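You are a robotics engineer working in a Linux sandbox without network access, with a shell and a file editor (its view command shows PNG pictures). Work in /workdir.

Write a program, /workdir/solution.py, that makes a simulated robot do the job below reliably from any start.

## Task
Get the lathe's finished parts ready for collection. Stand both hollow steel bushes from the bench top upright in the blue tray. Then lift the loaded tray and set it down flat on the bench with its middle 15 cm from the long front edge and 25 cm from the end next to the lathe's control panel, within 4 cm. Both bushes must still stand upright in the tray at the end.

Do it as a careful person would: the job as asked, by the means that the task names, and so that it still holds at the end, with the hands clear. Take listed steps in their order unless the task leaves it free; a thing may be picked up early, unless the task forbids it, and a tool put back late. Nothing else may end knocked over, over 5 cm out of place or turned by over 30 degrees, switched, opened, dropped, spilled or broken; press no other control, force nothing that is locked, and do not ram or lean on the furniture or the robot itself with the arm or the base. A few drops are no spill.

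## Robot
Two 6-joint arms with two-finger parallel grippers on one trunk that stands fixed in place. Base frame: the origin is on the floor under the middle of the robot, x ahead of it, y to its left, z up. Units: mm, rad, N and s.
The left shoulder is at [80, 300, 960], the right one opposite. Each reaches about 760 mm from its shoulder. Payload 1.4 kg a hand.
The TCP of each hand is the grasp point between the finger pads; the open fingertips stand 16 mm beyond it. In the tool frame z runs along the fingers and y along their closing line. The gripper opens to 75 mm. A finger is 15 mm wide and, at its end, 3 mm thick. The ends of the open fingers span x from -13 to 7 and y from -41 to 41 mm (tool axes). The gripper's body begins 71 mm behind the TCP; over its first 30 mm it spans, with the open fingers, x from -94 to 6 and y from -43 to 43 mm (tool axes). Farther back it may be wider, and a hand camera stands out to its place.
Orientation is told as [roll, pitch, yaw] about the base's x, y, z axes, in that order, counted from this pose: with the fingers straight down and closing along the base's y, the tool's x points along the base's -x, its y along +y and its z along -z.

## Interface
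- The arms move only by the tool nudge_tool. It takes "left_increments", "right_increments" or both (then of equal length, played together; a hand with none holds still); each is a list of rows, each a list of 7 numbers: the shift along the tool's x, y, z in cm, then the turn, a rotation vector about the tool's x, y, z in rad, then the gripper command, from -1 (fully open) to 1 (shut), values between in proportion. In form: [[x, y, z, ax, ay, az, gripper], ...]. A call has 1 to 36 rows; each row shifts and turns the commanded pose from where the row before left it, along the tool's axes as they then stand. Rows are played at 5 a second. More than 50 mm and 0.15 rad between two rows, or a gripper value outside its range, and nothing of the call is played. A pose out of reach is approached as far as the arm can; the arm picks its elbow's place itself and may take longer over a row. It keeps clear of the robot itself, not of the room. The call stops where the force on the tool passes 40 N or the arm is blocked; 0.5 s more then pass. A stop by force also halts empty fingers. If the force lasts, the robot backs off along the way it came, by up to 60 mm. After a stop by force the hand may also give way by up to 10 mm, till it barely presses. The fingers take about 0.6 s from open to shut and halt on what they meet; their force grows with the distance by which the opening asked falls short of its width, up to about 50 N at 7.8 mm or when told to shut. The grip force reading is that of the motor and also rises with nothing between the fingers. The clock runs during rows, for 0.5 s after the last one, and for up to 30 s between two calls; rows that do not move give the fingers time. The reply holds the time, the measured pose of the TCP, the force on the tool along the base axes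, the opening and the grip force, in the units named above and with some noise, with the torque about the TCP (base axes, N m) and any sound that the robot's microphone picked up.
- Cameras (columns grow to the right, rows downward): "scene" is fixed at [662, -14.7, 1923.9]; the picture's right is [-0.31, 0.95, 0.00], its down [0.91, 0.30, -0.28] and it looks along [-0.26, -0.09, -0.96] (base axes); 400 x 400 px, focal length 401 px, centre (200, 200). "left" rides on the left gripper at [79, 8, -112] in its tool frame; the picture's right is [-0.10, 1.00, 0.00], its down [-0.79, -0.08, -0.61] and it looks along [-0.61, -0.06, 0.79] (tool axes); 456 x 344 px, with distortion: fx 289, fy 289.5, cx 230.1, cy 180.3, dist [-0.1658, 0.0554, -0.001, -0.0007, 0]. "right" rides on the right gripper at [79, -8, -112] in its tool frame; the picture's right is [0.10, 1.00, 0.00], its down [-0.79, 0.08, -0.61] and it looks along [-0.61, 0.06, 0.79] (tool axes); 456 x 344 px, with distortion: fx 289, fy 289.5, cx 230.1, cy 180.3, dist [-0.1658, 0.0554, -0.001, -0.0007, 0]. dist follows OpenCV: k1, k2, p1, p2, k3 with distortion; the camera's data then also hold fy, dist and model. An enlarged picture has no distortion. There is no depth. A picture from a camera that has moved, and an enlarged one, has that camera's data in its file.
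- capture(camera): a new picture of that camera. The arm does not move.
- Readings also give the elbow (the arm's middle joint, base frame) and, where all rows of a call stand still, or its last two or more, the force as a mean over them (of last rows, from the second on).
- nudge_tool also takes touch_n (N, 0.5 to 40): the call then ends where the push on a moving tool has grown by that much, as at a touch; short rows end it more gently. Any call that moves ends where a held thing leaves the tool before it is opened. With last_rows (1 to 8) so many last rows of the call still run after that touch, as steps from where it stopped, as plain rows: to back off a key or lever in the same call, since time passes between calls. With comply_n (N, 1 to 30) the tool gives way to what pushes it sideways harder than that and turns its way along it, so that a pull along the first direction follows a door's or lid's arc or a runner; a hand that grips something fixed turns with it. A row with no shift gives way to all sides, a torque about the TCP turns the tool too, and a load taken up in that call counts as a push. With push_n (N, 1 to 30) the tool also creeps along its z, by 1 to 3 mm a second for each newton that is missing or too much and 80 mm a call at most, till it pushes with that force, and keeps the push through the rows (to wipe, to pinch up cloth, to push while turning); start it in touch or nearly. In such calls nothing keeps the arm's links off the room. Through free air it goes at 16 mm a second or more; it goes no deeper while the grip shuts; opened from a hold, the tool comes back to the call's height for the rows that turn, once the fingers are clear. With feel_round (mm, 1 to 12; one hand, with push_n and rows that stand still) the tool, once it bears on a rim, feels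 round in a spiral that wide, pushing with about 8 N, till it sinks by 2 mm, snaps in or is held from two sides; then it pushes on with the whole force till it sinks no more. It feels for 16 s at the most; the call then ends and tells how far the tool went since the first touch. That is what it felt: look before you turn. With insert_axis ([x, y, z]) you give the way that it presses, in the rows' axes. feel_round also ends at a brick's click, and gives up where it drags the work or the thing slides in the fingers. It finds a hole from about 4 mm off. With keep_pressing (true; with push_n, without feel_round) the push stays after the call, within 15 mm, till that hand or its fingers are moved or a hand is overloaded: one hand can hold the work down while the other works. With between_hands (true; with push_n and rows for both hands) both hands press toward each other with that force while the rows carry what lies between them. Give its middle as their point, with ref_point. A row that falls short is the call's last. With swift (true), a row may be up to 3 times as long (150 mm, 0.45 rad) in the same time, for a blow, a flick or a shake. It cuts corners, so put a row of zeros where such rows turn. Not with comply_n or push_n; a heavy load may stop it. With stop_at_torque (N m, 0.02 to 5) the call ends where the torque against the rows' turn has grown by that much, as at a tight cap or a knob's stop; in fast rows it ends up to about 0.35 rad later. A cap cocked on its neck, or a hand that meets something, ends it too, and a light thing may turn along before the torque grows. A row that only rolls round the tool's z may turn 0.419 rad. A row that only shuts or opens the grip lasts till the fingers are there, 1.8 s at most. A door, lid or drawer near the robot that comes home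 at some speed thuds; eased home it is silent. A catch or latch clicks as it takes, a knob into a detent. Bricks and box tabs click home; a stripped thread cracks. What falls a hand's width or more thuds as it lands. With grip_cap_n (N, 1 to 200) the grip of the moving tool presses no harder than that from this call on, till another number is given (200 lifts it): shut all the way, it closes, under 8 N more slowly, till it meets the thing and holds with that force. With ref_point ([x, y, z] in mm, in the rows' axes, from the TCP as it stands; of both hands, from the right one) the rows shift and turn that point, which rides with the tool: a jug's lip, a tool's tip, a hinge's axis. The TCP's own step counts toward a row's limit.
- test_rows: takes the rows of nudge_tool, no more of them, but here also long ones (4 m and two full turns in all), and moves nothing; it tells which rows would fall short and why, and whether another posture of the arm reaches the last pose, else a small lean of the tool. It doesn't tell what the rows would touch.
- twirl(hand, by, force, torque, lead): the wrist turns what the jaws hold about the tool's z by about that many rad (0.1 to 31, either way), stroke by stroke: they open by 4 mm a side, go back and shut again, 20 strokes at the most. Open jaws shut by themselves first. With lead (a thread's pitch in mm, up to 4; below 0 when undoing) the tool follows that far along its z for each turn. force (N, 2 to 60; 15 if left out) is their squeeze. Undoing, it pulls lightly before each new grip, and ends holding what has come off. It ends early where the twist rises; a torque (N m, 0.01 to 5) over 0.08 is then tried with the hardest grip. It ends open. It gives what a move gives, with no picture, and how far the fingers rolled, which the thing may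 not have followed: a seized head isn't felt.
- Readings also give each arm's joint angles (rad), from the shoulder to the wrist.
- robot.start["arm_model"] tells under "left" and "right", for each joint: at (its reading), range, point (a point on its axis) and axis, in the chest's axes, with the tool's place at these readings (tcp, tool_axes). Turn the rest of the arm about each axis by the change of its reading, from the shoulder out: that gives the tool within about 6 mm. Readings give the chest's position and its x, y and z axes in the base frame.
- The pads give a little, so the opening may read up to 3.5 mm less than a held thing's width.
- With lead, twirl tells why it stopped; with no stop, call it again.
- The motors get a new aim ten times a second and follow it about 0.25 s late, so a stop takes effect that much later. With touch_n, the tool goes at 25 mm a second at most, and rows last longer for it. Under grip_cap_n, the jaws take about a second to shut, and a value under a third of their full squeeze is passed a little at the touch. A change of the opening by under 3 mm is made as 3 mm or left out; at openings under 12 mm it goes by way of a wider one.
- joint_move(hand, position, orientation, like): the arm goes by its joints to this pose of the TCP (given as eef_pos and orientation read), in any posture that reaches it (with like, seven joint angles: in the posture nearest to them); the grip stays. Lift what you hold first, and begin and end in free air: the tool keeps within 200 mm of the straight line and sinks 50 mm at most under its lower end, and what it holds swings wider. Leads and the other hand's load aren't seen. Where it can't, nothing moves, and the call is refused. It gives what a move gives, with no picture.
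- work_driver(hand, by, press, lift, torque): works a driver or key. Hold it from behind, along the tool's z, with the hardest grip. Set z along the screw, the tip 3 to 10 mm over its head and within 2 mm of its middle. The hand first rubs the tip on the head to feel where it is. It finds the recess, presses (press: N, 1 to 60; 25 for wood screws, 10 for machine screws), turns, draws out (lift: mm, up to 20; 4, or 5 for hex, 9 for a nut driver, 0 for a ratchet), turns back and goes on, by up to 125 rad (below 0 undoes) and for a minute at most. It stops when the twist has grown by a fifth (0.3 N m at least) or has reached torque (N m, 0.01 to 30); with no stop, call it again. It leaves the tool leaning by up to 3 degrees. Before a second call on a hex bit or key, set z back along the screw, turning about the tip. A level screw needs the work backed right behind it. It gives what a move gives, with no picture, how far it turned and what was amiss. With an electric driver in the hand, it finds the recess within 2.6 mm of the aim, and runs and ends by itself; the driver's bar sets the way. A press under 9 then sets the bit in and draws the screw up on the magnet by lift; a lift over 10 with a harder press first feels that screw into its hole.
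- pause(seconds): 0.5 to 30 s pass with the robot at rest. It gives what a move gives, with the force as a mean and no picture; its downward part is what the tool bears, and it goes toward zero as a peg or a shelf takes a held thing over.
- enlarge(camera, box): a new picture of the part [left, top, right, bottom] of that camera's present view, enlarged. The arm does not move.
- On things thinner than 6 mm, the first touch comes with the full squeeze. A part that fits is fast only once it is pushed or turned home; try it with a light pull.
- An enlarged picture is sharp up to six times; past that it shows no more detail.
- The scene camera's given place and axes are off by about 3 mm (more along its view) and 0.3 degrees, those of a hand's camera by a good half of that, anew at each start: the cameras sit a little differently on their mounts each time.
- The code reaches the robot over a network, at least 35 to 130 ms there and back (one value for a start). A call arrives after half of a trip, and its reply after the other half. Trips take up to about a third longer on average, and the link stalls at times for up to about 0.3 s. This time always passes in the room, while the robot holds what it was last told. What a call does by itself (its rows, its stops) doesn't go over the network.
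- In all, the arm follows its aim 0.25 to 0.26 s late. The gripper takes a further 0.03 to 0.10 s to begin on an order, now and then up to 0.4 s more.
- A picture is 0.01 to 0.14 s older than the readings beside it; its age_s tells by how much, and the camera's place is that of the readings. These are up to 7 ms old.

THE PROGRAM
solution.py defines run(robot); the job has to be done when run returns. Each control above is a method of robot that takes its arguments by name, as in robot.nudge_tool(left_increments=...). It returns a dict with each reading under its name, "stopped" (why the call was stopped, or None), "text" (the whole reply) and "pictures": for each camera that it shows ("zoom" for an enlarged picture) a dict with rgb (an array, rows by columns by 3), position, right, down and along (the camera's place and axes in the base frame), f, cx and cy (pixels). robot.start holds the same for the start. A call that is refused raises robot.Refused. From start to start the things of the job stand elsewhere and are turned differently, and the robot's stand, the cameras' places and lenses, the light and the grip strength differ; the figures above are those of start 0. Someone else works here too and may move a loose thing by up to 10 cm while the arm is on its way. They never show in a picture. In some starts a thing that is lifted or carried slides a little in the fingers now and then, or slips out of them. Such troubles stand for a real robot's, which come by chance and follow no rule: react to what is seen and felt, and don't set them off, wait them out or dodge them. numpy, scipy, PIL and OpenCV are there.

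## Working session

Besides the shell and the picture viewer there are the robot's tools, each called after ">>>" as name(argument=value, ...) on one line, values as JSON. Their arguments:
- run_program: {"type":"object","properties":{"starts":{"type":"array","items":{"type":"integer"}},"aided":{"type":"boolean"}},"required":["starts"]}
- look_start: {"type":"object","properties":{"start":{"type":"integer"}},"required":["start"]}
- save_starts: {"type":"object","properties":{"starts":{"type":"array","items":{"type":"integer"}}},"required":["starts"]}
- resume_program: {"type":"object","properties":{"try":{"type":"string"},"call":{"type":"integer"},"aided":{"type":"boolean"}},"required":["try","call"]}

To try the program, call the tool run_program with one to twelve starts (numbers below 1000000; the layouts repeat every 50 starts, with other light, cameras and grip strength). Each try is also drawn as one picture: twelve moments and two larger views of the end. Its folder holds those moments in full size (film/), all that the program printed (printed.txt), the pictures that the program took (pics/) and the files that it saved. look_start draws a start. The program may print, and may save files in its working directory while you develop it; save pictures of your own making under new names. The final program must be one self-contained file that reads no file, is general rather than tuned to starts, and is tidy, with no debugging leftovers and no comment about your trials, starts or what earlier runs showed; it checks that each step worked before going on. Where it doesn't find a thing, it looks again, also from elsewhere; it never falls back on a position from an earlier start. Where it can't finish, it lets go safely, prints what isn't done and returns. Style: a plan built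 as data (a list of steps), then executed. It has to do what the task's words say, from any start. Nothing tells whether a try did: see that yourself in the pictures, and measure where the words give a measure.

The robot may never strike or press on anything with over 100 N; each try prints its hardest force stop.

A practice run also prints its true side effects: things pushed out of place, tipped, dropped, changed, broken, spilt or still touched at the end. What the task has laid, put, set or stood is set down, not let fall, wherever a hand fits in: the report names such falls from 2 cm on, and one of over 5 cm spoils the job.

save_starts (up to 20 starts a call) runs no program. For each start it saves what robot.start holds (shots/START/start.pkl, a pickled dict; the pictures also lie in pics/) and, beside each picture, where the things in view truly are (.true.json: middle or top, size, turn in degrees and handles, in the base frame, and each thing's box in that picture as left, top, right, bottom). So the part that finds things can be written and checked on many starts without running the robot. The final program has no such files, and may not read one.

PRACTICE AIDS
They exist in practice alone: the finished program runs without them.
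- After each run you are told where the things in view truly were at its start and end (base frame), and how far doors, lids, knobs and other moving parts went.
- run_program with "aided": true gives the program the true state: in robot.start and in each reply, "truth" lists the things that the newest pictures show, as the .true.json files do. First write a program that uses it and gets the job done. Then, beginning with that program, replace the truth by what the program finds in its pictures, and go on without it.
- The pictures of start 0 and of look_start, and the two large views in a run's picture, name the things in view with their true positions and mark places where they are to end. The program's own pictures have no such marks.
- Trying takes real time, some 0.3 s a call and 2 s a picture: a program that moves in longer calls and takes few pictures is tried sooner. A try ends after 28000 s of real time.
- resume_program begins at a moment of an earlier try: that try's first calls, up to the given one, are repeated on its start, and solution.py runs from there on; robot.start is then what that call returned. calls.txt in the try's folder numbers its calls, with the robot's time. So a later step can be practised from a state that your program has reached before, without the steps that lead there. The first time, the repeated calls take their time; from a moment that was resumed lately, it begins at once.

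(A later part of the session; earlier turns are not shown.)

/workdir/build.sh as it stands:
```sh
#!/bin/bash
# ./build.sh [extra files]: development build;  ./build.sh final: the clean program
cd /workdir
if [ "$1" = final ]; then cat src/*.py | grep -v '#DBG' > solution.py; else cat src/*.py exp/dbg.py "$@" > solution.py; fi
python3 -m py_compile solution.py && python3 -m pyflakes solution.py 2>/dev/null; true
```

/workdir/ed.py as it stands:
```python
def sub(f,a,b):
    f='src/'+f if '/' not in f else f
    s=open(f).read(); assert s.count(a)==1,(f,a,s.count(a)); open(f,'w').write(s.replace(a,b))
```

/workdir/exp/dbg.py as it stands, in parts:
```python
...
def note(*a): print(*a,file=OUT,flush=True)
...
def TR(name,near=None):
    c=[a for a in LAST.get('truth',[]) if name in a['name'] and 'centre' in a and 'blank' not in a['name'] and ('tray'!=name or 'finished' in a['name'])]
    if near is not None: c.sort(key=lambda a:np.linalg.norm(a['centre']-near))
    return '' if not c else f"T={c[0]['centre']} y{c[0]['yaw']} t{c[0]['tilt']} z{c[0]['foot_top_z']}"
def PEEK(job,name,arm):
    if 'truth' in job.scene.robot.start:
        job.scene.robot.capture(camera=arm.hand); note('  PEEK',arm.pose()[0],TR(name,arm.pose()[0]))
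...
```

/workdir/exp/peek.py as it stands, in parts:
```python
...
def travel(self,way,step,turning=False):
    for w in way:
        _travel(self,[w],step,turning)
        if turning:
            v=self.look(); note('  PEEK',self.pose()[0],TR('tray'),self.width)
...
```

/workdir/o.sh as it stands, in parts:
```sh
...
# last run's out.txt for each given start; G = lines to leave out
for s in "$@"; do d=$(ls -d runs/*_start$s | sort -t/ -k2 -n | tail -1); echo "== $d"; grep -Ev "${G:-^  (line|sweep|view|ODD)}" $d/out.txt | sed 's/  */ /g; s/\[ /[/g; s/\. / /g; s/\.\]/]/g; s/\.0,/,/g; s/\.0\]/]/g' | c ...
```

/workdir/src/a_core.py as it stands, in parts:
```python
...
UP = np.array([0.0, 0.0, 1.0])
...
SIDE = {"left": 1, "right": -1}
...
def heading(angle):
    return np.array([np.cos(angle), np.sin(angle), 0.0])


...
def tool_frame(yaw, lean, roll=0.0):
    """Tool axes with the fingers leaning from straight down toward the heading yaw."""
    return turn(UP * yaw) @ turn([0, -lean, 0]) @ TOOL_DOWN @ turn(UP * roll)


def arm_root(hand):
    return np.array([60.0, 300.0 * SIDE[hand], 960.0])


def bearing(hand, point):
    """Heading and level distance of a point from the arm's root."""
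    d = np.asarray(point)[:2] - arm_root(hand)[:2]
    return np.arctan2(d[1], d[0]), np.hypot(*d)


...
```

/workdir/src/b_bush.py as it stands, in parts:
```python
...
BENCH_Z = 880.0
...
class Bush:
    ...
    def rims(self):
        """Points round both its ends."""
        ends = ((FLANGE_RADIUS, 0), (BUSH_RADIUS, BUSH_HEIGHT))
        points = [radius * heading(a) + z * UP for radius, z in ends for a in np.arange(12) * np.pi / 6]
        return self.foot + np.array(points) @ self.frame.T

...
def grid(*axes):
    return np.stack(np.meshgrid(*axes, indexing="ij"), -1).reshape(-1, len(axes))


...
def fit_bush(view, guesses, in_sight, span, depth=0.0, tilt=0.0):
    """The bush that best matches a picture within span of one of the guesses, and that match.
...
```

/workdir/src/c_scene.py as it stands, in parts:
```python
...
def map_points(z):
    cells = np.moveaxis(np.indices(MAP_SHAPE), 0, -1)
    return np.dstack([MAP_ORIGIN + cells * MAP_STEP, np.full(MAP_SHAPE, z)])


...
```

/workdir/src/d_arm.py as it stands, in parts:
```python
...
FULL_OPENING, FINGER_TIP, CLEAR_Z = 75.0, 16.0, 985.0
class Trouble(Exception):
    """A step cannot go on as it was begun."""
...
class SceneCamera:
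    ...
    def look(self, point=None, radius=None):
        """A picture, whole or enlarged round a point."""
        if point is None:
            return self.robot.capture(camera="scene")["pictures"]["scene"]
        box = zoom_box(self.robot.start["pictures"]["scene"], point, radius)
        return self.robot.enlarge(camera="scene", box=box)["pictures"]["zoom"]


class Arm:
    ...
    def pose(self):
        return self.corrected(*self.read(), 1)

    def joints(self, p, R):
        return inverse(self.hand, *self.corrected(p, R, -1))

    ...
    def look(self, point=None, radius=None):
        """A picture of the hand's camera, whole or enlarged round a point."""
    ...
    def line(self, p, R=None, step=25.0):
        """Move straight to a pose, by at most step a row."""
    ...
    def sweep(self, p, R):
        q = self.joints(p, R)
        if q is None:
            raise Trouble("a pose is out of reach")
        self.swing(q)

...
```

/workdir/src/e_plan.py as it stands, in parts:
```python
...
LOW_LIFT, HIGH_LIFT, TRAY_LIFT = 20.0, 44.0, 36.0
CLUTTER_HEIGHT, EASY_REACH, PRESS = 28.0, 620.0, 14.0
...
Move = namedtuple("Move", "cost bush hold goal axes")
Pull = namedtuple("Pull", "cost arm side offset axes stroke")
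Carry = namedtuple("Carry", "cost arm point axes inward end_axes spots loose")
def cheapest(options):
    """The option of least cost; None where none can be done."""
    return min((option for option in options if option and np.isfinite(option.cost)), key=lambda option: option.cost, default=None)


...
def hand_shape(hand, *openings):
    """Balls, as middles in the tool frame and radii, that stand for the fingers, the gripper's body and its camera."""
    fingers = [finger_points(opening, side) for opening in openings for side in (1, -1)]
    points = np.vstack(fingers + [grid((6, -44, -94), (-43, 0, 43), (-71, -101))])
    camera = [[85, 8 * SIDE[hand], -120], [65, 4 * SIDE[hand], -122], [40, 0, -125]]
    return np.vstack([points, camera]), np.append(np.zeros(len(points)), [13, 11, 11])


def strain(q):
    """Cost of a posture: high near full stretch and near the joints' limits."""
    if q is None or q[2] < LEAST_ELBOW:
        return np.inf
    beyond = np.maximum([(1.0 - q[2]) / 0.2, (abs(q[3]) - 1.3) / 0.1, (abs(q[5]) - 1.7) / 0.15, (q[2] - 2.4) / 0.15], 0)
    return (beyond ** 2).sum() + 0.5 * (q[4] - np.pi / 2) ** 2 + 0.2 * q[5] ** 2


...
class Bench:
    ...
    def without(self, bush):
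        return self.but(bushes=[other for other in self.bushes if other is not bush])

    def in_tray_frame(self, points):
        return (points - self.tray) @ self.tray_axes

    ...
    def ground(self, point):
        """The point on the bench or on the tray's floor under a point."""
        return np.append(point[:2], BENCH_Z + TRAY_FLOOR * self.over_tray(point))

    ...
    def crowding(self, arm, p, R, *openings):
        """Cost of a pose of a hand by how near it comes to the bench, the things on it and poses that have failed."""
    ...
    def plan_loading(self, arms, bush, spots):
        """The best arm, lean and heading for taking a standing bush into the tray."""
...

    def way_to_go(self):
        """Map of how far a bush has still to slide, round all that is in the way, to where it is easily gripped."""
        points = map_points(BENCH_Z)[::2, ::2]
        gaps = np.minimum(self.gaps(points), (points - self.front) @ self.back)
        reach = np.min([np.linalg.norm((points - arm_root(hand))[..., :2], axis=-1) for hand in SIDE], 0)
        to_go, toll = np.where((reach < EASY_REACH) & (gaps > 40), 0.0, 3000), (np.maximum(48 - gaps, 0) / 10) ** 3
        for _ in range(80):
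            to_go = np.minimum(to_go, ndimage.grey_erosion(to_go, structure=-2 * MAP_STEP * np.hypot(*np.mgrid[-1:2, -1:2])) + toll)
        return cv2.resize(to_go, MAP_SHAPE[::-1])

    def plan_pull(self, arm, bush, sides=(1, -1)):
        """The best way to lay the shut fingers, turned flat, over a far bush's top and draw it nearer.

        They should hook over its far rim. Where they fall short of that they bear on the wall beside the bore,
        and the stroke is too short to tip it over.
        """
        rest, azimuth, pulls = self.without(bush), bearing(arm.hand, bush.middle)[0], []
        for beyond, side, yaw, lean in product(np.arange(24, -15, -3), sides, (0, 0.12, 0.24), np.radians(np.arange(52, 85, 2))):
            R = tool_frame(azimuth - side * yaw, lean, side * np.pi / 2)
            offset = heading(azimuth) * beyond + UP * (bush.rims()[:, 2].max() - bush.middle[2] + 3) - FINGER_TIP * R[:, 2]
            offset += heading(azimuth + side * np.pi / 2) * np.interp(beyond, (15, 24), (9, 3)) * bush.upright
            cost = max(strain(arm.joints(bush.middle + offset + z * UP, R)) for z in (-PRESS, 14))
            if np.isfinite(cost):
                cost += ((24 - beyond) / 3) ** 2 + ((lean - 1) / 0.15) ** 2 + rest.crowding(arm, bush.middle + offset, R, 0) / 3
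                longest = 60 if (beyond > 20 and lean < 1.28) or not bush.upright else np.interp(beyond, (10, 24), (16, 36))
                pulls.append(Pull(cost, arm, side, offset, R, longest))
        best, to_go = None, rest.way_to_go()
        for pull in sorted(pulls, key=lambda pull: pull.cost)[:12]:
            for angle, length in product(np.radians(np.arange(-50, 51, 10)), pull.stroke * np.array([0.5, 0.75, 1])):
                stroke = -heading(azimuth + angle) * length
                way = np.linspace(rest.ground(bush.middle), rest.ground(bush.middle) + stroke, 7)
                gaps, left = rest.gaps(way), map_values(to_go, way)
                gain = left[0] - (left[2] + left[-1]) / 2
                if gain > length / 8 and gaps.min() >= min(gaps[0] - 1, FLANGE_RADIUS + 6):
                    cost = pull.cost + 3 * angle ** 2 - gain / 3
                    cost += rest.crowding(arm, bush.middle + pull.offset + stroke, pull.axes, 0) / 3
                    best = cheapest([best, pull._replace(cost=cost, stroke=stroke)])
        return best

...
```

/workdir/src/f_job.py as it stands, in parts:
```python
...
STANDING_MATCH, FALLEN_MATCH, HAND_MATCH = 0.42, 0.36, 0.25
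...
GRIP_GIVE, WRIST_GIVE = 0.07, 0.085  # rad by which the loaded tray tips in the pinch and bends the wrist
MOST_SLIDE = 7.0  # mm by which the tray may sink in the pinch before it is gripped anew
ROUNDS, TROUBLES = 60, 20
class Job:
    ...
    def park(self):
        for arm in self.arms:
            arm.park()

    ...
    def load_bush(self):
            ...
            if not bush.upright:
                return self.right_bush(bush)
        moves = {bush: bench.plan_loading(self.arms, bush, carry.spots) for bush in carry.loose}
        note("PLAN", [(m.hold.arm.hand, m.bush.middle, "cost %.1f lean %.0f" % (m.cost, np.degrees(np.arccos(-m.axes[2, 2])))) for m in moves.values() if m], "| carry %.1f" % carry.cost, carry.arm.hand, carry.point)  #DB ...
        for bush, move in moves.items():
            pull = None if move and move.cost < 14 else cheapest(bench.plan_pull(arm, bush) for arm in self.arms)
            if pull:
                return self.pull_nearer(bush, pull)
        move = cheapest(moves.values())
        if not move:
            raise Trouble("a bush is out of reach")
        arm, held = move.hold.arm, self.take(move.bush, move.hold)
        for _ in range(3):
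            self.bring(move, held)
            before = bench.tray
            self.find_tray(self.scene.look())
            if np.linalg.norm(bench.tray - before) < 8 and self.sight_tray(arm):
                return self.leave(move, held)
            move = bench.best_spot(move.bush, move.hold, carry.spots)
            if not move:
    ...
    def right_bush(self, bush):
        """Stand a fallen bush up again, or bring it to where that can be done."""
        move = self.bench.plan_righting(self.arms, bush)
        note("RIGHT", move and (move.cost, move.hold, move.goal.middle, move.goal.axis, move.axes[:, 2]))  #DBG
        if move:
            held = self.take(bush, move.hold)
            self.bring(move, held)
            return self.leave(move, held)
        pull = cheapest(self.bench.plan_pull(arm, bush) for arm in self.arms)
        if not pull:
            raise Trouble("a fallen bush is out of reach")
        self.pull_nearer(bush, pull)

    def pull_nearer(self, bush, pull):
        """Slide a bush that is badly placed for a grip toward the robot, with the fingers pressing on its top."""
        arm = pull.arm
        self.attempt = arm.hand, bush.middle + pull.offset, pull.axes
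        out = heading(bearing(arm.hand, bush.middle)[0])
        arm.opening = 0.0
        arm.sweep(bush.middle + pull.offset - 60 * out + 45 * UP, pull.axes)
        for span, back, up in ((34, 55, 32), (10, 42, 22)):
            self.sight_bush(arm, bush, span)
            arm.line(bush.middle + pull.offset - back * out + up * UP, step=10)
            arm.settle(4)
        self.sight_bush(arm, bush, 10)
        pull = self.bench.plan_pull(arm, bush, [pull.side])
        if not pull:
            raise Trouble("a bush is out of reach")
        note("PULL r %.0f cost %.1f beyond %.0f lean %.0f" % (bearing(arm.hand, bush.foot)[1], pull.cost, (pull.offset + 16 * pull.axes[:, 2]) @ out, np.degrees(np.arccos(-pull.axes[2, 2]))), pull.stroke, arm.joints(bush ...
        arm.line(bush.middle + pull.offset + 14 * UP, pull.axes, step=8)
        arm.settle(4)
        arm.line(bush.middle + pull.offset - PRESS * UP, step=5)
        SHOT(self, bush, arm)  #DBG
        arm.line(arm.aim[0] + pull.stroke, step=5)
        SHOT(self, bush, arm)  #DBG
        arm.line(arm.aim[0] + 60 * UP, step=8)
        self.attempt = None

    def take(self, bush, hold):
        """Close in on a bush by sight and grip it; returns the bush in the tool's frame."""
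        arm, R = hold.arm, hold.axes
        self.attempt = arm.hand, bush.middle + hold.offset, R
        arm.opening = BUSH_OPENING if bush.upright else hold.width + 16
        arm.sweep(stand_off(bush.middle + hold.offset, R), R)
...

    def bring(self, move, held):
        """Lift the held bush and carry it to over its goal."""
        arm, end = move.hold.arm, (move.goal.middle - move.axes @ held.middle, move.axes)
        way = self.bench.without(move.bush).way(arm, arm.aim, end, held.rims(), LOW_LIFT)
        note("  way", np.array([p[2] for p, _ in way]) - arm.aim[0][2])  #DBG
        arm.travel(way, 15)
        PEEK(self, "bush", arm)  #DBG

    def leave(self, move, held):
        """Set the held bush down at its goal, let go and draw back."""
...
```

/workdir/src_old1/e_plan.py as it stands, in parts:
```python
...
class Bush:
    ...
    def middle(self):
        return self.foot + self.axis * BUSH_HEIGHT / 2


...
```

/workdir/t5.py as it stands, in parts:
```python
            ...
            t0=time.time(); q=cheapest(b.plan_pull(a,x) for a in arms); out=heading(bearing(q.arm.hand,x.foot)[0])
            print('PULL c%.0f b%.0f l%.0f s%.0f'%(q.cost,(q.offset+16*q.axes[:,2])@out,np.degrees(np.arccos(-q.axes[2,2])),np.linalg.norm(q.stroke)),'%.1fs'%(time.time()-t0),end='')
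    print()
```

```bash
cd /workdir && rm -rf src_old3 && cp -r src src_old3 && cat > /tmp/e1.py <<'EOF'
from ed import sub
f='src/e_plan.py'
sub(f,'grid((6, -44, -94), (-43, 0, 43), (-71, -101))])','grid(np.linspace(6, -94, 9), (-43, 43), (-71, -86, -101))])')
sub(f,'Pull = namedtuple("Pull", "cost arm side offset axes stroke")','Pull = namedtuple("Pull", "cost arm side opening offset axes stroke")')
sub(f,'''"""The best way to lay the shut fingers, turned flat, over a far bush's top and draw it nearer.

        They should hook over its far rim. Where they fall short of that they bear on the wall beside the bore,
        and the stroke is too short to tip it over.
        """
        rest, azimuth, pulls = self.without(bush), bearing(arm.hand, bush.middle)[0], []
        for beyond, side, yaw, lean in product(np.arange(24, -15, -3), sides, (0, 0.12, 0.24), np.radians(np.arange(52, 85, 2))):
            R = tool_frame(azimuth - side * yaw, lean, side * np.pi / 2)
            offset = heading(azimuth) * beyond + UP * (bush.rims()[:, 2].max() - bush.middle[2] + 3) - FINGER_TIP * R[:, 2]
            offset += heading(azimuth + side * np.pi / 2) * np.interp(beyond, (15, 24), (9, 3)) * bush.upright
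            cost = max(strain(arm.joints(bush.middle + offset + z * UP, R)) for z in (-PRESS, 14))
            if np.isfinite(cost):
                cost += ((24 - beyond) / 3) ** 2 + ((lean - 1) / 0.15) ** 2 + rest.crowding(arm, bush.middle + offset, R, 0) / 3
                longest = 60 if (beyond > 20 and lean < 1.28) or not bush.upright else np.interp(beyond, (10, 24), (16, 36))
                pulls.append(Pull(cost, arm, side, offset, R, longest))
''','''"""The best way to lay a finger, turned flat, over a far bush's top and draw it nearer.

        It should hook over the far rim. Where it falls short of that it bears on the wall beside the bore,
        and the stroke is too short to tip the bush over. Opening the fingers keeps the gripper's body higher.
        """
        rest, azimuth, pulls = self.without(bush), bearing(arm.hand, bush.middle)[0], []
        top, leans = bush.rims()[:, 2].max() - bush.middle[2], np.radians(np.arange(52, 85, 2))
        for beyond, side, opening, yaw, lean in product(np.arange(24, -15, -3), sides, (0, 30), (0, 0.12, 0.24), leans):
            R = tool_frame(azimuth - side * yaw, lean, side * np.pi / 2)
            offset = heading(azimuth) * beyond + UP * (top + 3) - R @ [0, -side * opening / 2, FINGER_TIP]
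            offset += heading(azimuth + side * np.pi / 2) * np.interp(beyond, (15, 24), (9, 3)) * bush.upright
            cost = max(strain(arm.joints(bush.middle + offset + z * UP, R)) for z in (-PRESS, 14))
            if np.isfinite(cost):
                cost += ((24 - beyond) / 3) ** 2 + ((lean - 1) / 0.15) ** 2 + opening / 15
                cost += rest.crowding(arm, bush.middle + offset - 4 * UP, R, opening) / 3
                longest = 60 if (beyond > 20 and lean < 1.28) or not bush.upright else np.interp(beyond, (10, 24), (16, 36))
                pulls.append(Pull(cost, arm, side, opening, offset, R, longest))
''')
sub(f,'''                    cost = pull.cost + 3 * angle ** 2 - gain / 3
                    cost += rest.crowding(arm, bush.middle + pull.offset + stroke, pull.axes, 0) / 3
''','''                    cost, start = pull.cost + 3 * angle ** 2 - gain / 3, bush.middle + pull.offset - 4 * UP
                    cost += max(rest.crowding(arm, start + part * stroke, pull.axes, pull.opening) for part in (0.5, 1)) / 3
''')
sub(f,'''    def way_to_go(self):''','''    def midway_spots(self, bush):
        """Free places, in the tray's frame, where both arms reach a bush better than where it stands."""
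        points = np.vstack([map_points(BENCH_Z)[::8, ::8].reshape(-1, 3), bush.foot])
        reach = np.max([np.linalg.norm((points - arm_root(hand))[:, :2], axis=1) for hand in SIDE], 0)
        gaps = np.minimum(self.without(bush).gaps(points), (points - self.front) @ self.back + 25)
        order = np.argsort(np.maximum(80 - gaps, 0) + np.abs(reach - 480) / 5)
        return [self.in_tray_frame(self.ground(points[k])) for k in order[:6] if reach[k] < reach[-1] - 30]

    def way_to_go(self):''')
f='src/f_job.py'
sub(f,'''        arm.opening = 0.0
        arm.sweep(bush.middle''','''        arm.opening = pull.opening
        arm.sweep(bush.middle''')
sub(f,'''pull.stroke, arm.joints(bush.middle + pull.offset, pull.axes))  #DBG
''','''pull.stroke, "open", pull.opening, arm.joints(bush.middle + pull.offset, pull.axes))  #DBG
        arm.opening = pull.opening
''')
EOF
PYTHONPATH=. python3 /tmp/e1.py && python3 - <<'EOF'
from t5 import *
for side in (1,-1):
    R=tool_frame(0,1.2,side*np.pi/2); print(side,R[:,1]*100)
EOF
sed -i "s/print('PULL c%.0f b%.0f l%.0f s%.0f'%(q.cost,/print('PULL o%d c%.0f b%.0f l%.0f s%.0f'%(q.opening,q.cost,/" t5.py; time python3 t5.py | grep PULL | cut -d'|' -f2
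```

```text
1 [36.  0. 93.]
-1 [-36.   0. -93.]
 - r r444 c3 l28; PULL o0 c-12 b24 l66 s60 2.0s
 - r r601 c6 l45; PULL o0 c14 b18 l80 s27 1.3s
 - r r499 c3 l43; PULL o30 c17 b23 l72 s21 1.8s
 - r r449 c2 l32; PULL o0 c-14 b24 l60 s60 2.4s
 - r r634 c10 l52; PULL o0 c-11 b24 l68 s60 2.1s
 l r670 c23 l58; r r465 c3 l40; PULL o0 c-12 b24 l58 s60 1.8s
 - r r477 c5 l38; PULL o0 c-10 b24 l68 s60 1.5s
 - r r391 c2 l38; PULL o0 c-13 b24 l64 s60 2.2s
 - r r535 c3 l38; PULL o0 c-11 b24 l68 s60 1.7s
 - r r592 c3 l45; PULL o0 c-12 b24 l64 s60 1.6s
 - r r329 c2 l32; PULL o0 c-13 b24 l64 s60 1.9s
 - r r362 c2 l38; PULL o0 c19 b15 l80 s23 1.2s
 - r r419 c3 l38; PULL o0 c-11 b24 l68 s60 1.5s
 - r r413 c2 l38; PULL o0 c-13 b24 l58 s60 2.0s
 - r r493 c3 l38; PULL o0 c-13 b24 l58 s60 1.7s
 l r645 c12 l52; - PULL o30 c53 b11 l84 s8 1.1s
 - r r378 c2 l30; PULL o0 c-11 b24 l68 s60 2.0s
 - r r504 c2 l38; PULL o0 c32 b12 l82 s19 1.3s
real	1m1.961s
user	1m1.463s
sys	0m0.268s
```

```bash
cd /workdir && cat > /tmp/e2.py <<'EOF'
from ed import sub
f='src/e_plan.py'
sub(f,'grid(np.linspace(6, -94, 9), (-43, 43), (-71, -86, -101))])','grid(np.linspace(6, -94, 7), np.linspace(-43, 43, 5), (-71, -101))])')
f='src/f_job.py'
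sub(f,'''    def bring(self, move, held):
        """Lift the held bush and carry it to over its goal."""
        arm, end = move.hold.arm, (move.goal.middle - move.axes @ held.middle, move.axes)
        way = self.bench.without(move.bush).way(arm, arm.aim, end, held.rims(), LOW_LIFT)
        note("  way", np.array([p[2] for p, _ in way]) - arm.aim[0][2])  #DBG
        arm.travel(way, 15)
        PEEK(self, "bush", arm)  #DBG
''','''    def bush_slide(self, arm, held):
        """How far the hand's camera shows the held bush to have slid down in the fingers."""
        p, R = arm.pose()
        guess = Bush(p + R @ held.middle - 6 * UP, R @ held.axis)
        seen, match = fit_bush(arm.look(guess.middle, 55), [guess], self.bench.in_sight, 12, 1, 0.08)
        slide = 6 + guess.middle[2] - seen.middle[2]
        note("  held bush: slide %.1f match %.2f" % (slide, match), seen.middle - guess.middle, "hand %.0f" % p[2], TR("bush", p))  #DBG
        return slide if match > HAND_MATCH and slide > MOST_SLIDE else 0.0

    def bring(self, move, held):
        """Lift the held bush and carry it to over its goal; if it slides in the fingers, the hand goes higher."""
        arm, end, rise = move.hold.arm, (move.goal.middle - move.axes @ held.middle, move.axes), np.zeros(3)
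        for p, R in self.bench.without(move.bush).way(arm, arm.aim, end, held.rims(), LOW_LIFT):
            arm.travel([(p + rise, R)], 15)
            slide = self.bush_slide(arm, held) * UP
            if slide.any():
                note("BUSH SLID")  #DBG
                held.middle, rise = held.middle - slide @ R, rise + slide
                arm.travel([(p + rise, R)], 15)
        PEEK(self, "bush", arm)  #DBG
''')
sub(f,'''        move = cheapest(moves.values())
        if not move:
            raise Trouble("a bush is out of reach")
        arm, held''','''        move = cheapest(moves.values())
        if not move:
            return self.move_bush(cheapest(bench.plan_loading(self.arms, bush, bench.midway_spots(bush)) for bush in moves))
        arm, held''')
sub(f,'''        if move:
            held = self.take(bush, move.hold)
            self.bring(move, held)
            return self.leave(move, held)
        pull = cheapest(self.bench.plan_pull(arm, bush) for arm in self.arms)
        if not pull:
            raise Trouble("a fallen bush is out of reach")
        self.pull_nearer(bush, pull)
''','''        pull = None if move else cheapest(self.bench.plan_pull(arm, bush) for arm in self.arms)
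        if pull:
            return self.pull_nearer(bush, pull)
        self.move_bush(move)

    def move_bush(self, move):
        """Put a bush at another place on the bench."""
        if not move:
            raise Trouble("a bush is out of reach")
        held = self.take(move.bush, move.hold)
        self.bring(move, held)
        self.leave(move, held)
''')
sub(f,'MOST_SLIDE = 7.0  # mm by which the tray may sink in the pinch before it is gripped anew','MOST_SLIDE = 7.5  # mm by which a held thing may seem to sink in the fingers without having slid')
EOF
PYTHONPATH=. python3 /tmp/e2.py && ./build.sh
```

```text
(no output)
```

>>> run_program(starts=[413,439,443,408,430,436], aided=true)

```text
start 413: the program ran to its end; ended at 458 s after 334 calls; force stops 0; side effects: none; picture: runs/047_start413/film.png
truly, at the start (base frame, mm): turned bush middle [558.0, -323.0, 900.0], turned 87.0 degrees; finished parts tray top [588.0, -109.0, 882.0], turned -99.0 degrees; coolant-wet bush middle [751.0, -11.0, 900.0], turned 102.0 degrees; finished parts tray middle [588.0, -109.0, 894.0], turned -99.0 degrees
truly, at the end (base frame, mm): turned bush middle [522.0, 211.0, 904.0], turned 104.0 degrees; finished parts tray top [535.0, 140.0, 882.0], turned -100.0 degrees; coolant-wet bush middle [490.0, 79.0, 904.0], turned 74.0 degrees; finished parts tray middle [535.0, 140.0, 894.0], turned -100.0 degrees
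truly, parts that move: comparator plunger slides from 0 (shut) to 7 (open) mm: -0 at the start, -0 to -0 on the way, -0 at the end; calliper sliding jaw slides from 0 (shut) to 150 (open) mm: -0 at the start, -0 to -0 on the way, -0 at the end; parts scale tare button slides from 0 (shut) to 2 (open) mm: -0 at the start, -0 to -0 on the way, -0 at the end
Trouble: the bush is no longer where it was
Trouble: the bush is no longer where it was
Trouble: stopped in row 4 (right hand): the held thing left the tool; the commanded pose is now the measured one
Done.

start 439: the program ran to its end; ended at 392 s after 290 calls; force stops 0; side effects: none; picture: runs/047_start439/film.png
truly, at the start (base frame, mm): turned bush middle [834.0, -219.0, 900.0], turned 57.0 degrees; finished parts tray top [614.0, -107.0, 882.0], turned -45.0 degrees; coolant-wet bush middle [701.0, 225.0, 900.0], turned 40.0 degrees; finished parts tray middle [614.0, -107.0, 894.0], turned -45.0 degrees; inspection bench top [1025.0, -120.0, 880.0], turned -45.0 degrees
truly, at the end (base frame, mm): turned bush middle [435.0, 173.0, 904.0], turned 130.0 degrees; finished parts tray top [478.0, 122.0, 882.0], turned -20.0 degrees; coolant-wet bush middle [411.0, 106.0, 904.0], turned 13.0 degrees; finished parts tray middle [478.0, 122.0, 894.0], turned -20.0 degrees; inspection bench top [1025.0, -120.0, 880.0], turned -45.0 degrees
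truly, parts that move: comparator plunger slides from 0 (shut) to 7 (open) mm: -0 at the start, -0 to -0 on the way, -0 at the end; parts scale tare button slides from 0 (shut) to 2 (open) mm: -0 at the start, -0 to -0 on the way, -0 at the end; calliper sliding jaw slides from 0 (shut) to 150 (open) mm: -0 at the start, -0 to -0 on the way, -0 at the end
Done.

start 443: the program ran to its end; ended at 587 s after 388 calls; force stops 0; side effects: none; picture: runs/047_start443/film.png
truly, at the start (base frame, mm): turned bush middle [558.0, -225.0, 900.0], turned 107.0 degrees; finished parts tray top [584.0, -10.0, 882.0], turned -90.0 degrees; coolant-wet bush middle [824.0, 163.0, 900.0], turned -162.0 degrees; finished parts tray middle [584.0, -10.0, 894.0], turned -90.0 degrees; inspection bench top [840.0, -310.0, 880.0], turned -90.0 degrees; hex key set middle [754.0, -160.0, 894.0], turned -75.0 degrees; parts scale tare button middle [794.0, -445.0, 899.0], slid to -0.0 (shut 0.0, open 2.0)
truly, at the end (base frame, mm): turned bush middle [635.0, 174.0, 904.0], turned 142.0 degrees; finished parts tray top [637.0, 252.0, 882.0], turned -65.0 degrees; coolant-wet bush middle [580.0, 292.0, 904.0], turned -115.0 degrees; finished parts tray middle [637.0, 252.0, 894.0], turned -65.0 degrees; inspection bench top [840.0, -310.0, 880.0], turned -90.0 degrees
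truly, parts that move: parts scale tare button slides from 0 (shut) to 2 (open) mm: -0 at the start, -0 to -0 on the way, -0 at the end; comparator plunger slides from 0 (shut) to 7 (open) mm: -0 at the start, -0 to -0 on the way, -0 at the end; calliper sliding jaw slides from 0 (shut) to 150 (open) mm: -0 at the start, -0 to -0 on the way, -0 at the end
Done.

start 408: the program ran to its end; ended at 347 s after 270 calls; force stops 0; side effects: none; picture: runs/047_start408/film.png
truly, at the start (base frame, mm): turned bush middle [646.0, -167.0, 900.0], turned -21.0 degrees; finished parts tray top [554.0, 49.0, 882.0], turned -160.0 degrees; coolant-wet bush middle [823.0, 207.0, 900.0], turned -38.0 degrees; finished parts tray middle [554.0, 49.0, 894.0], turned -160.0 degrees; inspection bench top [740.0, -210.0, 880.0], turned -90.0 degrees; parts scale tare button middle [694.0, -345.0, 899.0], slid to -0.0 (shut 0.0, open 2.0); batch card middle [700.0, -470.0, 881.0], turned -86.0 degrees
truly, at the end (base frame, mm): turned bush middle [455.0, 365.0, 904.0], turned 24.0 degrees; finished parts tray top [525.0, 336.0, 882.0], turned -178.0 degrees; coolant-wet bush middle [601.0, 371.0, 904.0], turned -142.0 degrees; finished parts tray middle [525.0, 336.0, 894.0], turned -178.0 degrees; inspection bench top [740.0, -210.0, 880.0], turned -90.0 degrees
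truly, parts that move: parts scale tare button slides from 0 (shut) to 2 (open) mm: -0 at the start, -0 to -0 on the way, -0 at the end; comparator plunger slides from 0 (shut) to 7 (open) mm: -0 at the start, -0 to -0 on the way, -0 at the end; calliper sliding jaw slides from 0 (shut) to 150 (open) mm: -0 at the start, -0 to -0 on the way, -0 at the end
Trouble: stopped in row 4 (left hand): the held thing left the tool; the commanded pose is now the measured one
Done.

start 430: the program ran to its end; ended at 196 s after 164 calls; force stops 0; side effects: none; picture: runs/047_start430/film.png
truly, at the start (base frame, mm): turned bush middle [380.0, -223.0, 900.0], turned 0.0 degrees; finished parts tray top [490.0, -64.0, 882.0], turned -90.0 degrees; coolant-wet bush middle [739.0, 79.0, 900.0], turned 159.0 degrees; finished parts tray middle [490.0, -64.0, 894.0], turned -90.0 degrees; inspection bench top [690.0, -410.0, 880.0], turned -90.0 degrees; hex key set middle [660.0, -214.0, 894.0], turned -75.0 degrees; parts scale tare button middle [644.0, -545.0, 899.0], slid to -0.0 (shut 0.0, open 2.0); marker pen middle [660.0, -84.0, 889.0], turned -20.0 degrees
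truly, at the end (base frame, mm): turned bush middle [447.0, 94.0, 904.0], turned -41.0 degrees; finished parts tray top [480.0, 162.0, 882.0], turned -90.0 degrees; coolant-wet bush middle [451.0, 226.0, 904.0], turned -179.0 degrees; finished parts tray middle [480.0, 162.0, 894.0], turned -90.0 degrees; inspection bench top [690.0, -410.0, 880.0], turned -90.0 degrees
truly, parts that move: parts scale tare button slides from 0 (shut) to 2 (open) mm: -0 at the start, -0 to -0 on the way, -0 at the end; comparator plunger slides from 0 (shut) to 7 (open) mm: -0 at the start, -0 to -0 on the way, -0 at the end
Trouble: the bush is no longer where it was
Done.

start 436: the program ran to its end; ended at 150 s after 135 calls; force stops 0; side effects: none; picture: runs/047_start436/film.png
truly, at the start (base frame, mm): turned bush middle [463.0, -189.0, 900.0], turned -127.0 degrees; finished parts tray top [446.0, -2.0, 882.0], turned 92.0 degrees; coolant-wet bush middle [596.0, 184.0, 900.0], turned -62.0 degrees; finished parts tray middle [446.0, -2.0, 894.0], turned 92.0 degrees; inspection bench top [740.0, -310.0, 880.0], turned -90.0 degrees; hex key set middle [651.0, -160.0, 894.0], turned -75.0 degrees; marker pen middle [651.0, -30.0, 889.0], turned -20.0 degrees
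truly, at the end (base frame, mm): turned bush middle [500.0, 170.0, 904.0], turned -146.0 degrees; finished parts tray top [529.0, 241.0, 882.0], turned 97.0 degrees; coolant-wet bush middle [487.0, 307.0, 904.0], turned -46.0 degrees; finished parts tray middle [529.0, 241.0, 894.0], turned 97.0 degrees; inspection bench top [740.0, -310.0, 880.0], turned -90.0 degrees; steel blank middle [482.0, -830.0, 914.0], turned -90.0 degrees
truly, parts that move: comparator plunger slides from 0 (shut) to 7 (open) mm: -0 at the start, -0 to -0 on the way, -0 at the end
Trouble: the bush is no longer where it was
Done.
```

```bash
cd /workdir && for s in 413 439 443 408 430 436; do echo == $s; grep -E 'held bush|SLID|TROUBLE' runs/047_start$s/out.txt | sed 's/  */ /g; s/\[ /[/g; s/ held bush: //' | python3 -c "
import sys,re
o=[]
for l in sys.stdin:
    m=re.match(r'slide (\S+) match (\S+) \[(.*?)\] hand (\d+) (?:T=\[.*, (\S+)\] y\S+ t(\S+))?',l)
    o.append('%s/%s/h%s/t%s'%(m[1],m[2],(int(m[4])-float(m[5])) if m[5] else '',m[6]) if m else l.strip()[:40])
print(' '.join(o))"; grep -c PULL runs/047_start$s/out.txt; done; grep -E 'PULL|  bush' runs/047_start443/out.txt | sed 's/  */ /g; s/\[ /[/g' | cut -c1-100 | grep -v 'bush \[5'
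```

```text
== 413
17.3/0.48/h29.0/t0 BUSH SLID -0.3/0.48/h29.0/t0 0.1/0.48/h28.0/t2 0.1/0.53/h28.0/t2 0.1/0.50/h29.0/t2 -0.0/0.48/h29.0/t2 -0.3/0.44/h29.0/t3 TROUBLE the bush is no longer where it w TROUBLE the bush is no longer where it w -1.1/0.20/h5.0/t4 -0.4/0.20/h5.0/t5 -0.6/0.19/h4.0/t4 -0.7/0.20/h4.0/t4 -0.4/0.25/h3.0/t4 TROUBLE stopped in row 4 (right hand): t -1.4/0.37/h6.0/t3 -1.6/0.40/h6.0/t4 3.0/0.33/h6.0/t3 SLID 0
7
== 439
-2.7/0.30/h6.0/t4 -3.2/0.27/h6.0/t4 -2.9/0.25/h6.0/t5 -3.0/0.28/h6.0/t4 -2.9/0.28/h5.0/t4 -3.0/0.31/h6.0/t4 -2.7/0.35/h7.0/t3 -2.8/0.41/h7.0/t3 -0.4/0.39/h8.0/t2 -0.7/0.30/h8.0/t6 -1.1/0.34/h8.0/t7 -1.3/0.36/h8.0/t7 -1.1/0.39/h7.0/t7 -1.6/0.36/h6.0/t7
8
== 443
3.0/0.35/h7.0/t3 -0.0/0.36/h8.0/t2 -0.5/0.30/h8.0/t2 0.2/0.29/h9.0/t2 -3.3/0.22/h10.0/t4 -3.4/0.20/h10.0/t5 -2.3/0.30/h10.0/t3 -2.6/0.32/h10.0/t3 -1.9/0.27/h12.0/t2 -2.7/0.20/h12.0/t2
14
== 408
3.3/0.33/h9.0/t2 1.2/0.36/h10.0/t3 0.8/0.31/h9.0/t3 1.7/0.34/h10.0/t3 1.1/0.37/h9.0/t3 1.2/0.36/h9.0/t1 3.1/0.34/h8.0/t1 0.2/0.38/h11.0/t3 0.2/0.30/h13.0/t4 0.9/0.26/h14.0/t4 0.6/0.35/h14.0/t3 -0.5/0.31/h13.0/t2 TROUBLE stopped in row 4 (left hand): th
6
== 430
TROUBLE the bush is no longer where it w 0.3/0.31/h9.0/t3 0.3/0.35/h9.0/t2 0.4/0.50/h8.0/t2 0.3/0.47/h8.0/t1 -1.0/0.38/h13.0/t3 -1.3/0.37/h13.0/t5 -1.0/0.38/h14.0/t4 -0.9/0.37/h14.0/t3 4.7/0.45/h20.0/t3 4.7/0.40/h22.0/t2 4.9/0.30/h22.0/t2
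1
== 436
0.3/0.39/h9.0/t4 0.7/0.49/h8.0/t3 0.6/0.50/h7.0/t2 0.6/0.48/h6.0/t2 TROUBLE the bush is no longer where it w 0.1/0.52/h9.0/t2 -0.1/0.53/h9.0/t3 -0.0/0.51/h9.0/t3 5.3/0.52/h14.0/t3 6.4/0.53/h14.0/t3 5.2/0.50/h14.0/t3 SLID 6
0
 bush [825.4 169. 900. ] 0.66 T=[824.0, 163.0, 900.0] y-162.0 t0 z[880.0, 920.0]
 bush [825.4 169. 900. ] 0.65 T=[824.0, 163.0, 900.0] y-162.0 t0 z[880.0, 920.0]
PULL r 777 cost 93.0 beyond -1 lean 82 [-15.8 2.7 -0. ] open 30 [0.2 1.4 0.6 -0.3 1.3 -1.6]
 bush [823.6 169.5 900. ] 0.65 T=[822.0, 163.0, 900.0] y-161.0 t0 z[880.0, 920.0]
PULL r 775 cost 73.1 beyond 0 lean 78 [-15.8 2.7 -0. ] open 0 [0.2 1.4 0.6 -0.2 1.8 1.6]
 bush [823.5 169.2 900. ] 0.67 T=[822.0, 163.0, 900.0] y-161.0 t0 z[880.0, 920.0]
PULL r 775 cost 76.2 beyond 2 lean 82 [-15.8 2.7 -0. ] open 30 [0.2 1.4 0.6 -0.3 1.3 -1.6]
 bush [819.6 170.2 900. ] 0.65 T=[818.0, 164.0, 900.0] y-161.0 t0 z[880.0, 920.0]
PULL r 771 cost 61.4 beyond 3 lean 80 [-15.8 2.7 -0. ] open 0 [0.2 1.4 0.6 -0.2 1.3 -1.6]
 bush [813.5 171.8 900. ] 0.65 T=[812.0, 166.0, 900.0] y-160.0 t0 z[880.0, 920.0]
PULL r 764 cost 28.6 beyond 14 lean 84 [-18.6 3.2 -0. ] open 30 [0.2 1.4 0.6 -0.3 1.8 1.6]
 bush [810.9 171.8 900. ] 0.65 T=[809.0, 166.0, 900.0] y-161.0 t0 z[880.0, 920.0]
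PULL r 762 cost 27.3 beyond 14 lean 82 [-18.6 3.2 -0. ] open 30 [0.2 1.4 0.6 -0.3 1.8 1.6]
 bush [805. 172.6 900. ] 0.66 T=[803.0, 167.0, 900.0] y-161.0 t0 z[880.0, 920.0]
PULL r 756 cost 14.4 beyond 20 lean 84 [-27. 4.6 -0. ] open 30 [0.2 1.4 0.6 -0.3 1.8 1.6]
 bush [798.9 173.8 900. ] 0.67 T=[797.0, 168.0, 900.0] y-161.0 t0 z[880.0, 920.0]
PULL r 750 cost 1.4 beyond 24 lean 76 [-35.5 6.1 -0. ] open 0 [0.2 1.4 0.6 -0.2 1.8 1.6]
 bush [790.8 175.6 900. ] 0.67 T=[789.0, 170.0, 900.0] y-161.0 t0 z[880.0, 920.0]
PULL r 741 cost -6.3 beyond 21 lean 72 [-59.1 10.1 -0. ] open 0 [0.2 1.3 0.7 -0. 1.8 1.7]
 bush [787.8 176.1 900. ] 0.67 T=[786.0, 170.0, 900.0] y-162.0 t0 z[880.0, 920.0]
PULL r 738 cost -7.0 beyond 24 lean 72 [-59.1 10.1 -0. ] open 0 [0.2 1.3 0.7 -0.1 1.8 1.6]
 bush [784.9 176.5 900. ] 0.69 T=[783.0, 171.0, 900.0] y-163.0 t0 z[880.0, 920.0]
PULL r 735 cost -8.2 beyond 24 lean 72 [-59.1 10.1 -0. ] open 0 [0.2 1.3 0.7 -0.1 1.8 1.6]
 bush [781.4 177.1 900. ] 0.67 T=[780.0, 171.0, 900.0] y-164.0 t0 z[880.0, 920.0]
PULL r 732 cost -9.5 beyond 24 lean 70 [-59.1 10.1 -0. ] open 0 [0.2 1.2 0.8 -0.1 1.8 1.6]
 bush [767.5 179.4 900. ] 0.68 T=[766.0, 174.0, 900.0] y-166.0 t0 z[880.0, 920.0]
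PULL r 718 cost -10.8 beyond 24 lean 68 [-59.1 10.1 -0. ] open 0 [0.2 1.2 0.8 0. 1.8 1.7]
 bush [743.4 183.4 900. ] 0.68 T=[742.0, 178.0, 900.0] y-167.0 t0 z[880.0, 920.0]
PULL r 693 cost -12.8 beyond 24 lean 62 [-59.1 10.1 -0. ] open 0 [0.2 1.1 0.9 0.1 1.8 1.7]
 bush [713.8 188.2 900. ] 0.67 T=[712.0, 183.0, 900.0] y-167.0 t0 z[880.0, 920.0]
 bush [713.8 188.4 900. ] 0.67 T=[712.0, 183.0, 900.0] y-167.0 t0 z[880.0, 920.0]
 bush [636.8 178.6 904. ] 0.68 T=[635.0, 174.0, 904.0] y142.0 t0 z[884.0, 924.0]
```

```bash
cd /workdir && cat > /tmp/e3.py <<'EOF'
from ed import sub
f='src/f_job.py'
sub(f,'''        arm = pull.arm
        self.attempt = arm.hand, bush.middle + pull.offset, pull.axes
''','''        arm, was = pull.arm, copy(bush)
        self.attempt = arm.hand, bush.middle + pull.offset, pull.axes
''')
sub(f,'''        arm.line(arm.aim[0] + 60 * UP, step=8)
        self.attempt = None
''','''        arm.line(arm.aim[0] + 60 * UP, step=8)
        arm.park()
        seen, match = fit_bush(self.scene.look(was.middle, 70), [was], self.bench.in_sight, 9)
        note("  pulled", seen.middle - was.middle, "%.2f" % match)  #DBG
        if match > STANDING_MATCH and np.linalg.norm(seen.middle - was.middle) < 1:
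            raise Trouble("the bush did not follow the finger")
        self.attempt = None
''')
EOF
PYTHONPATH=. python3 /tmp/e3.py && ./build.sh
```

```text
(no output)
```

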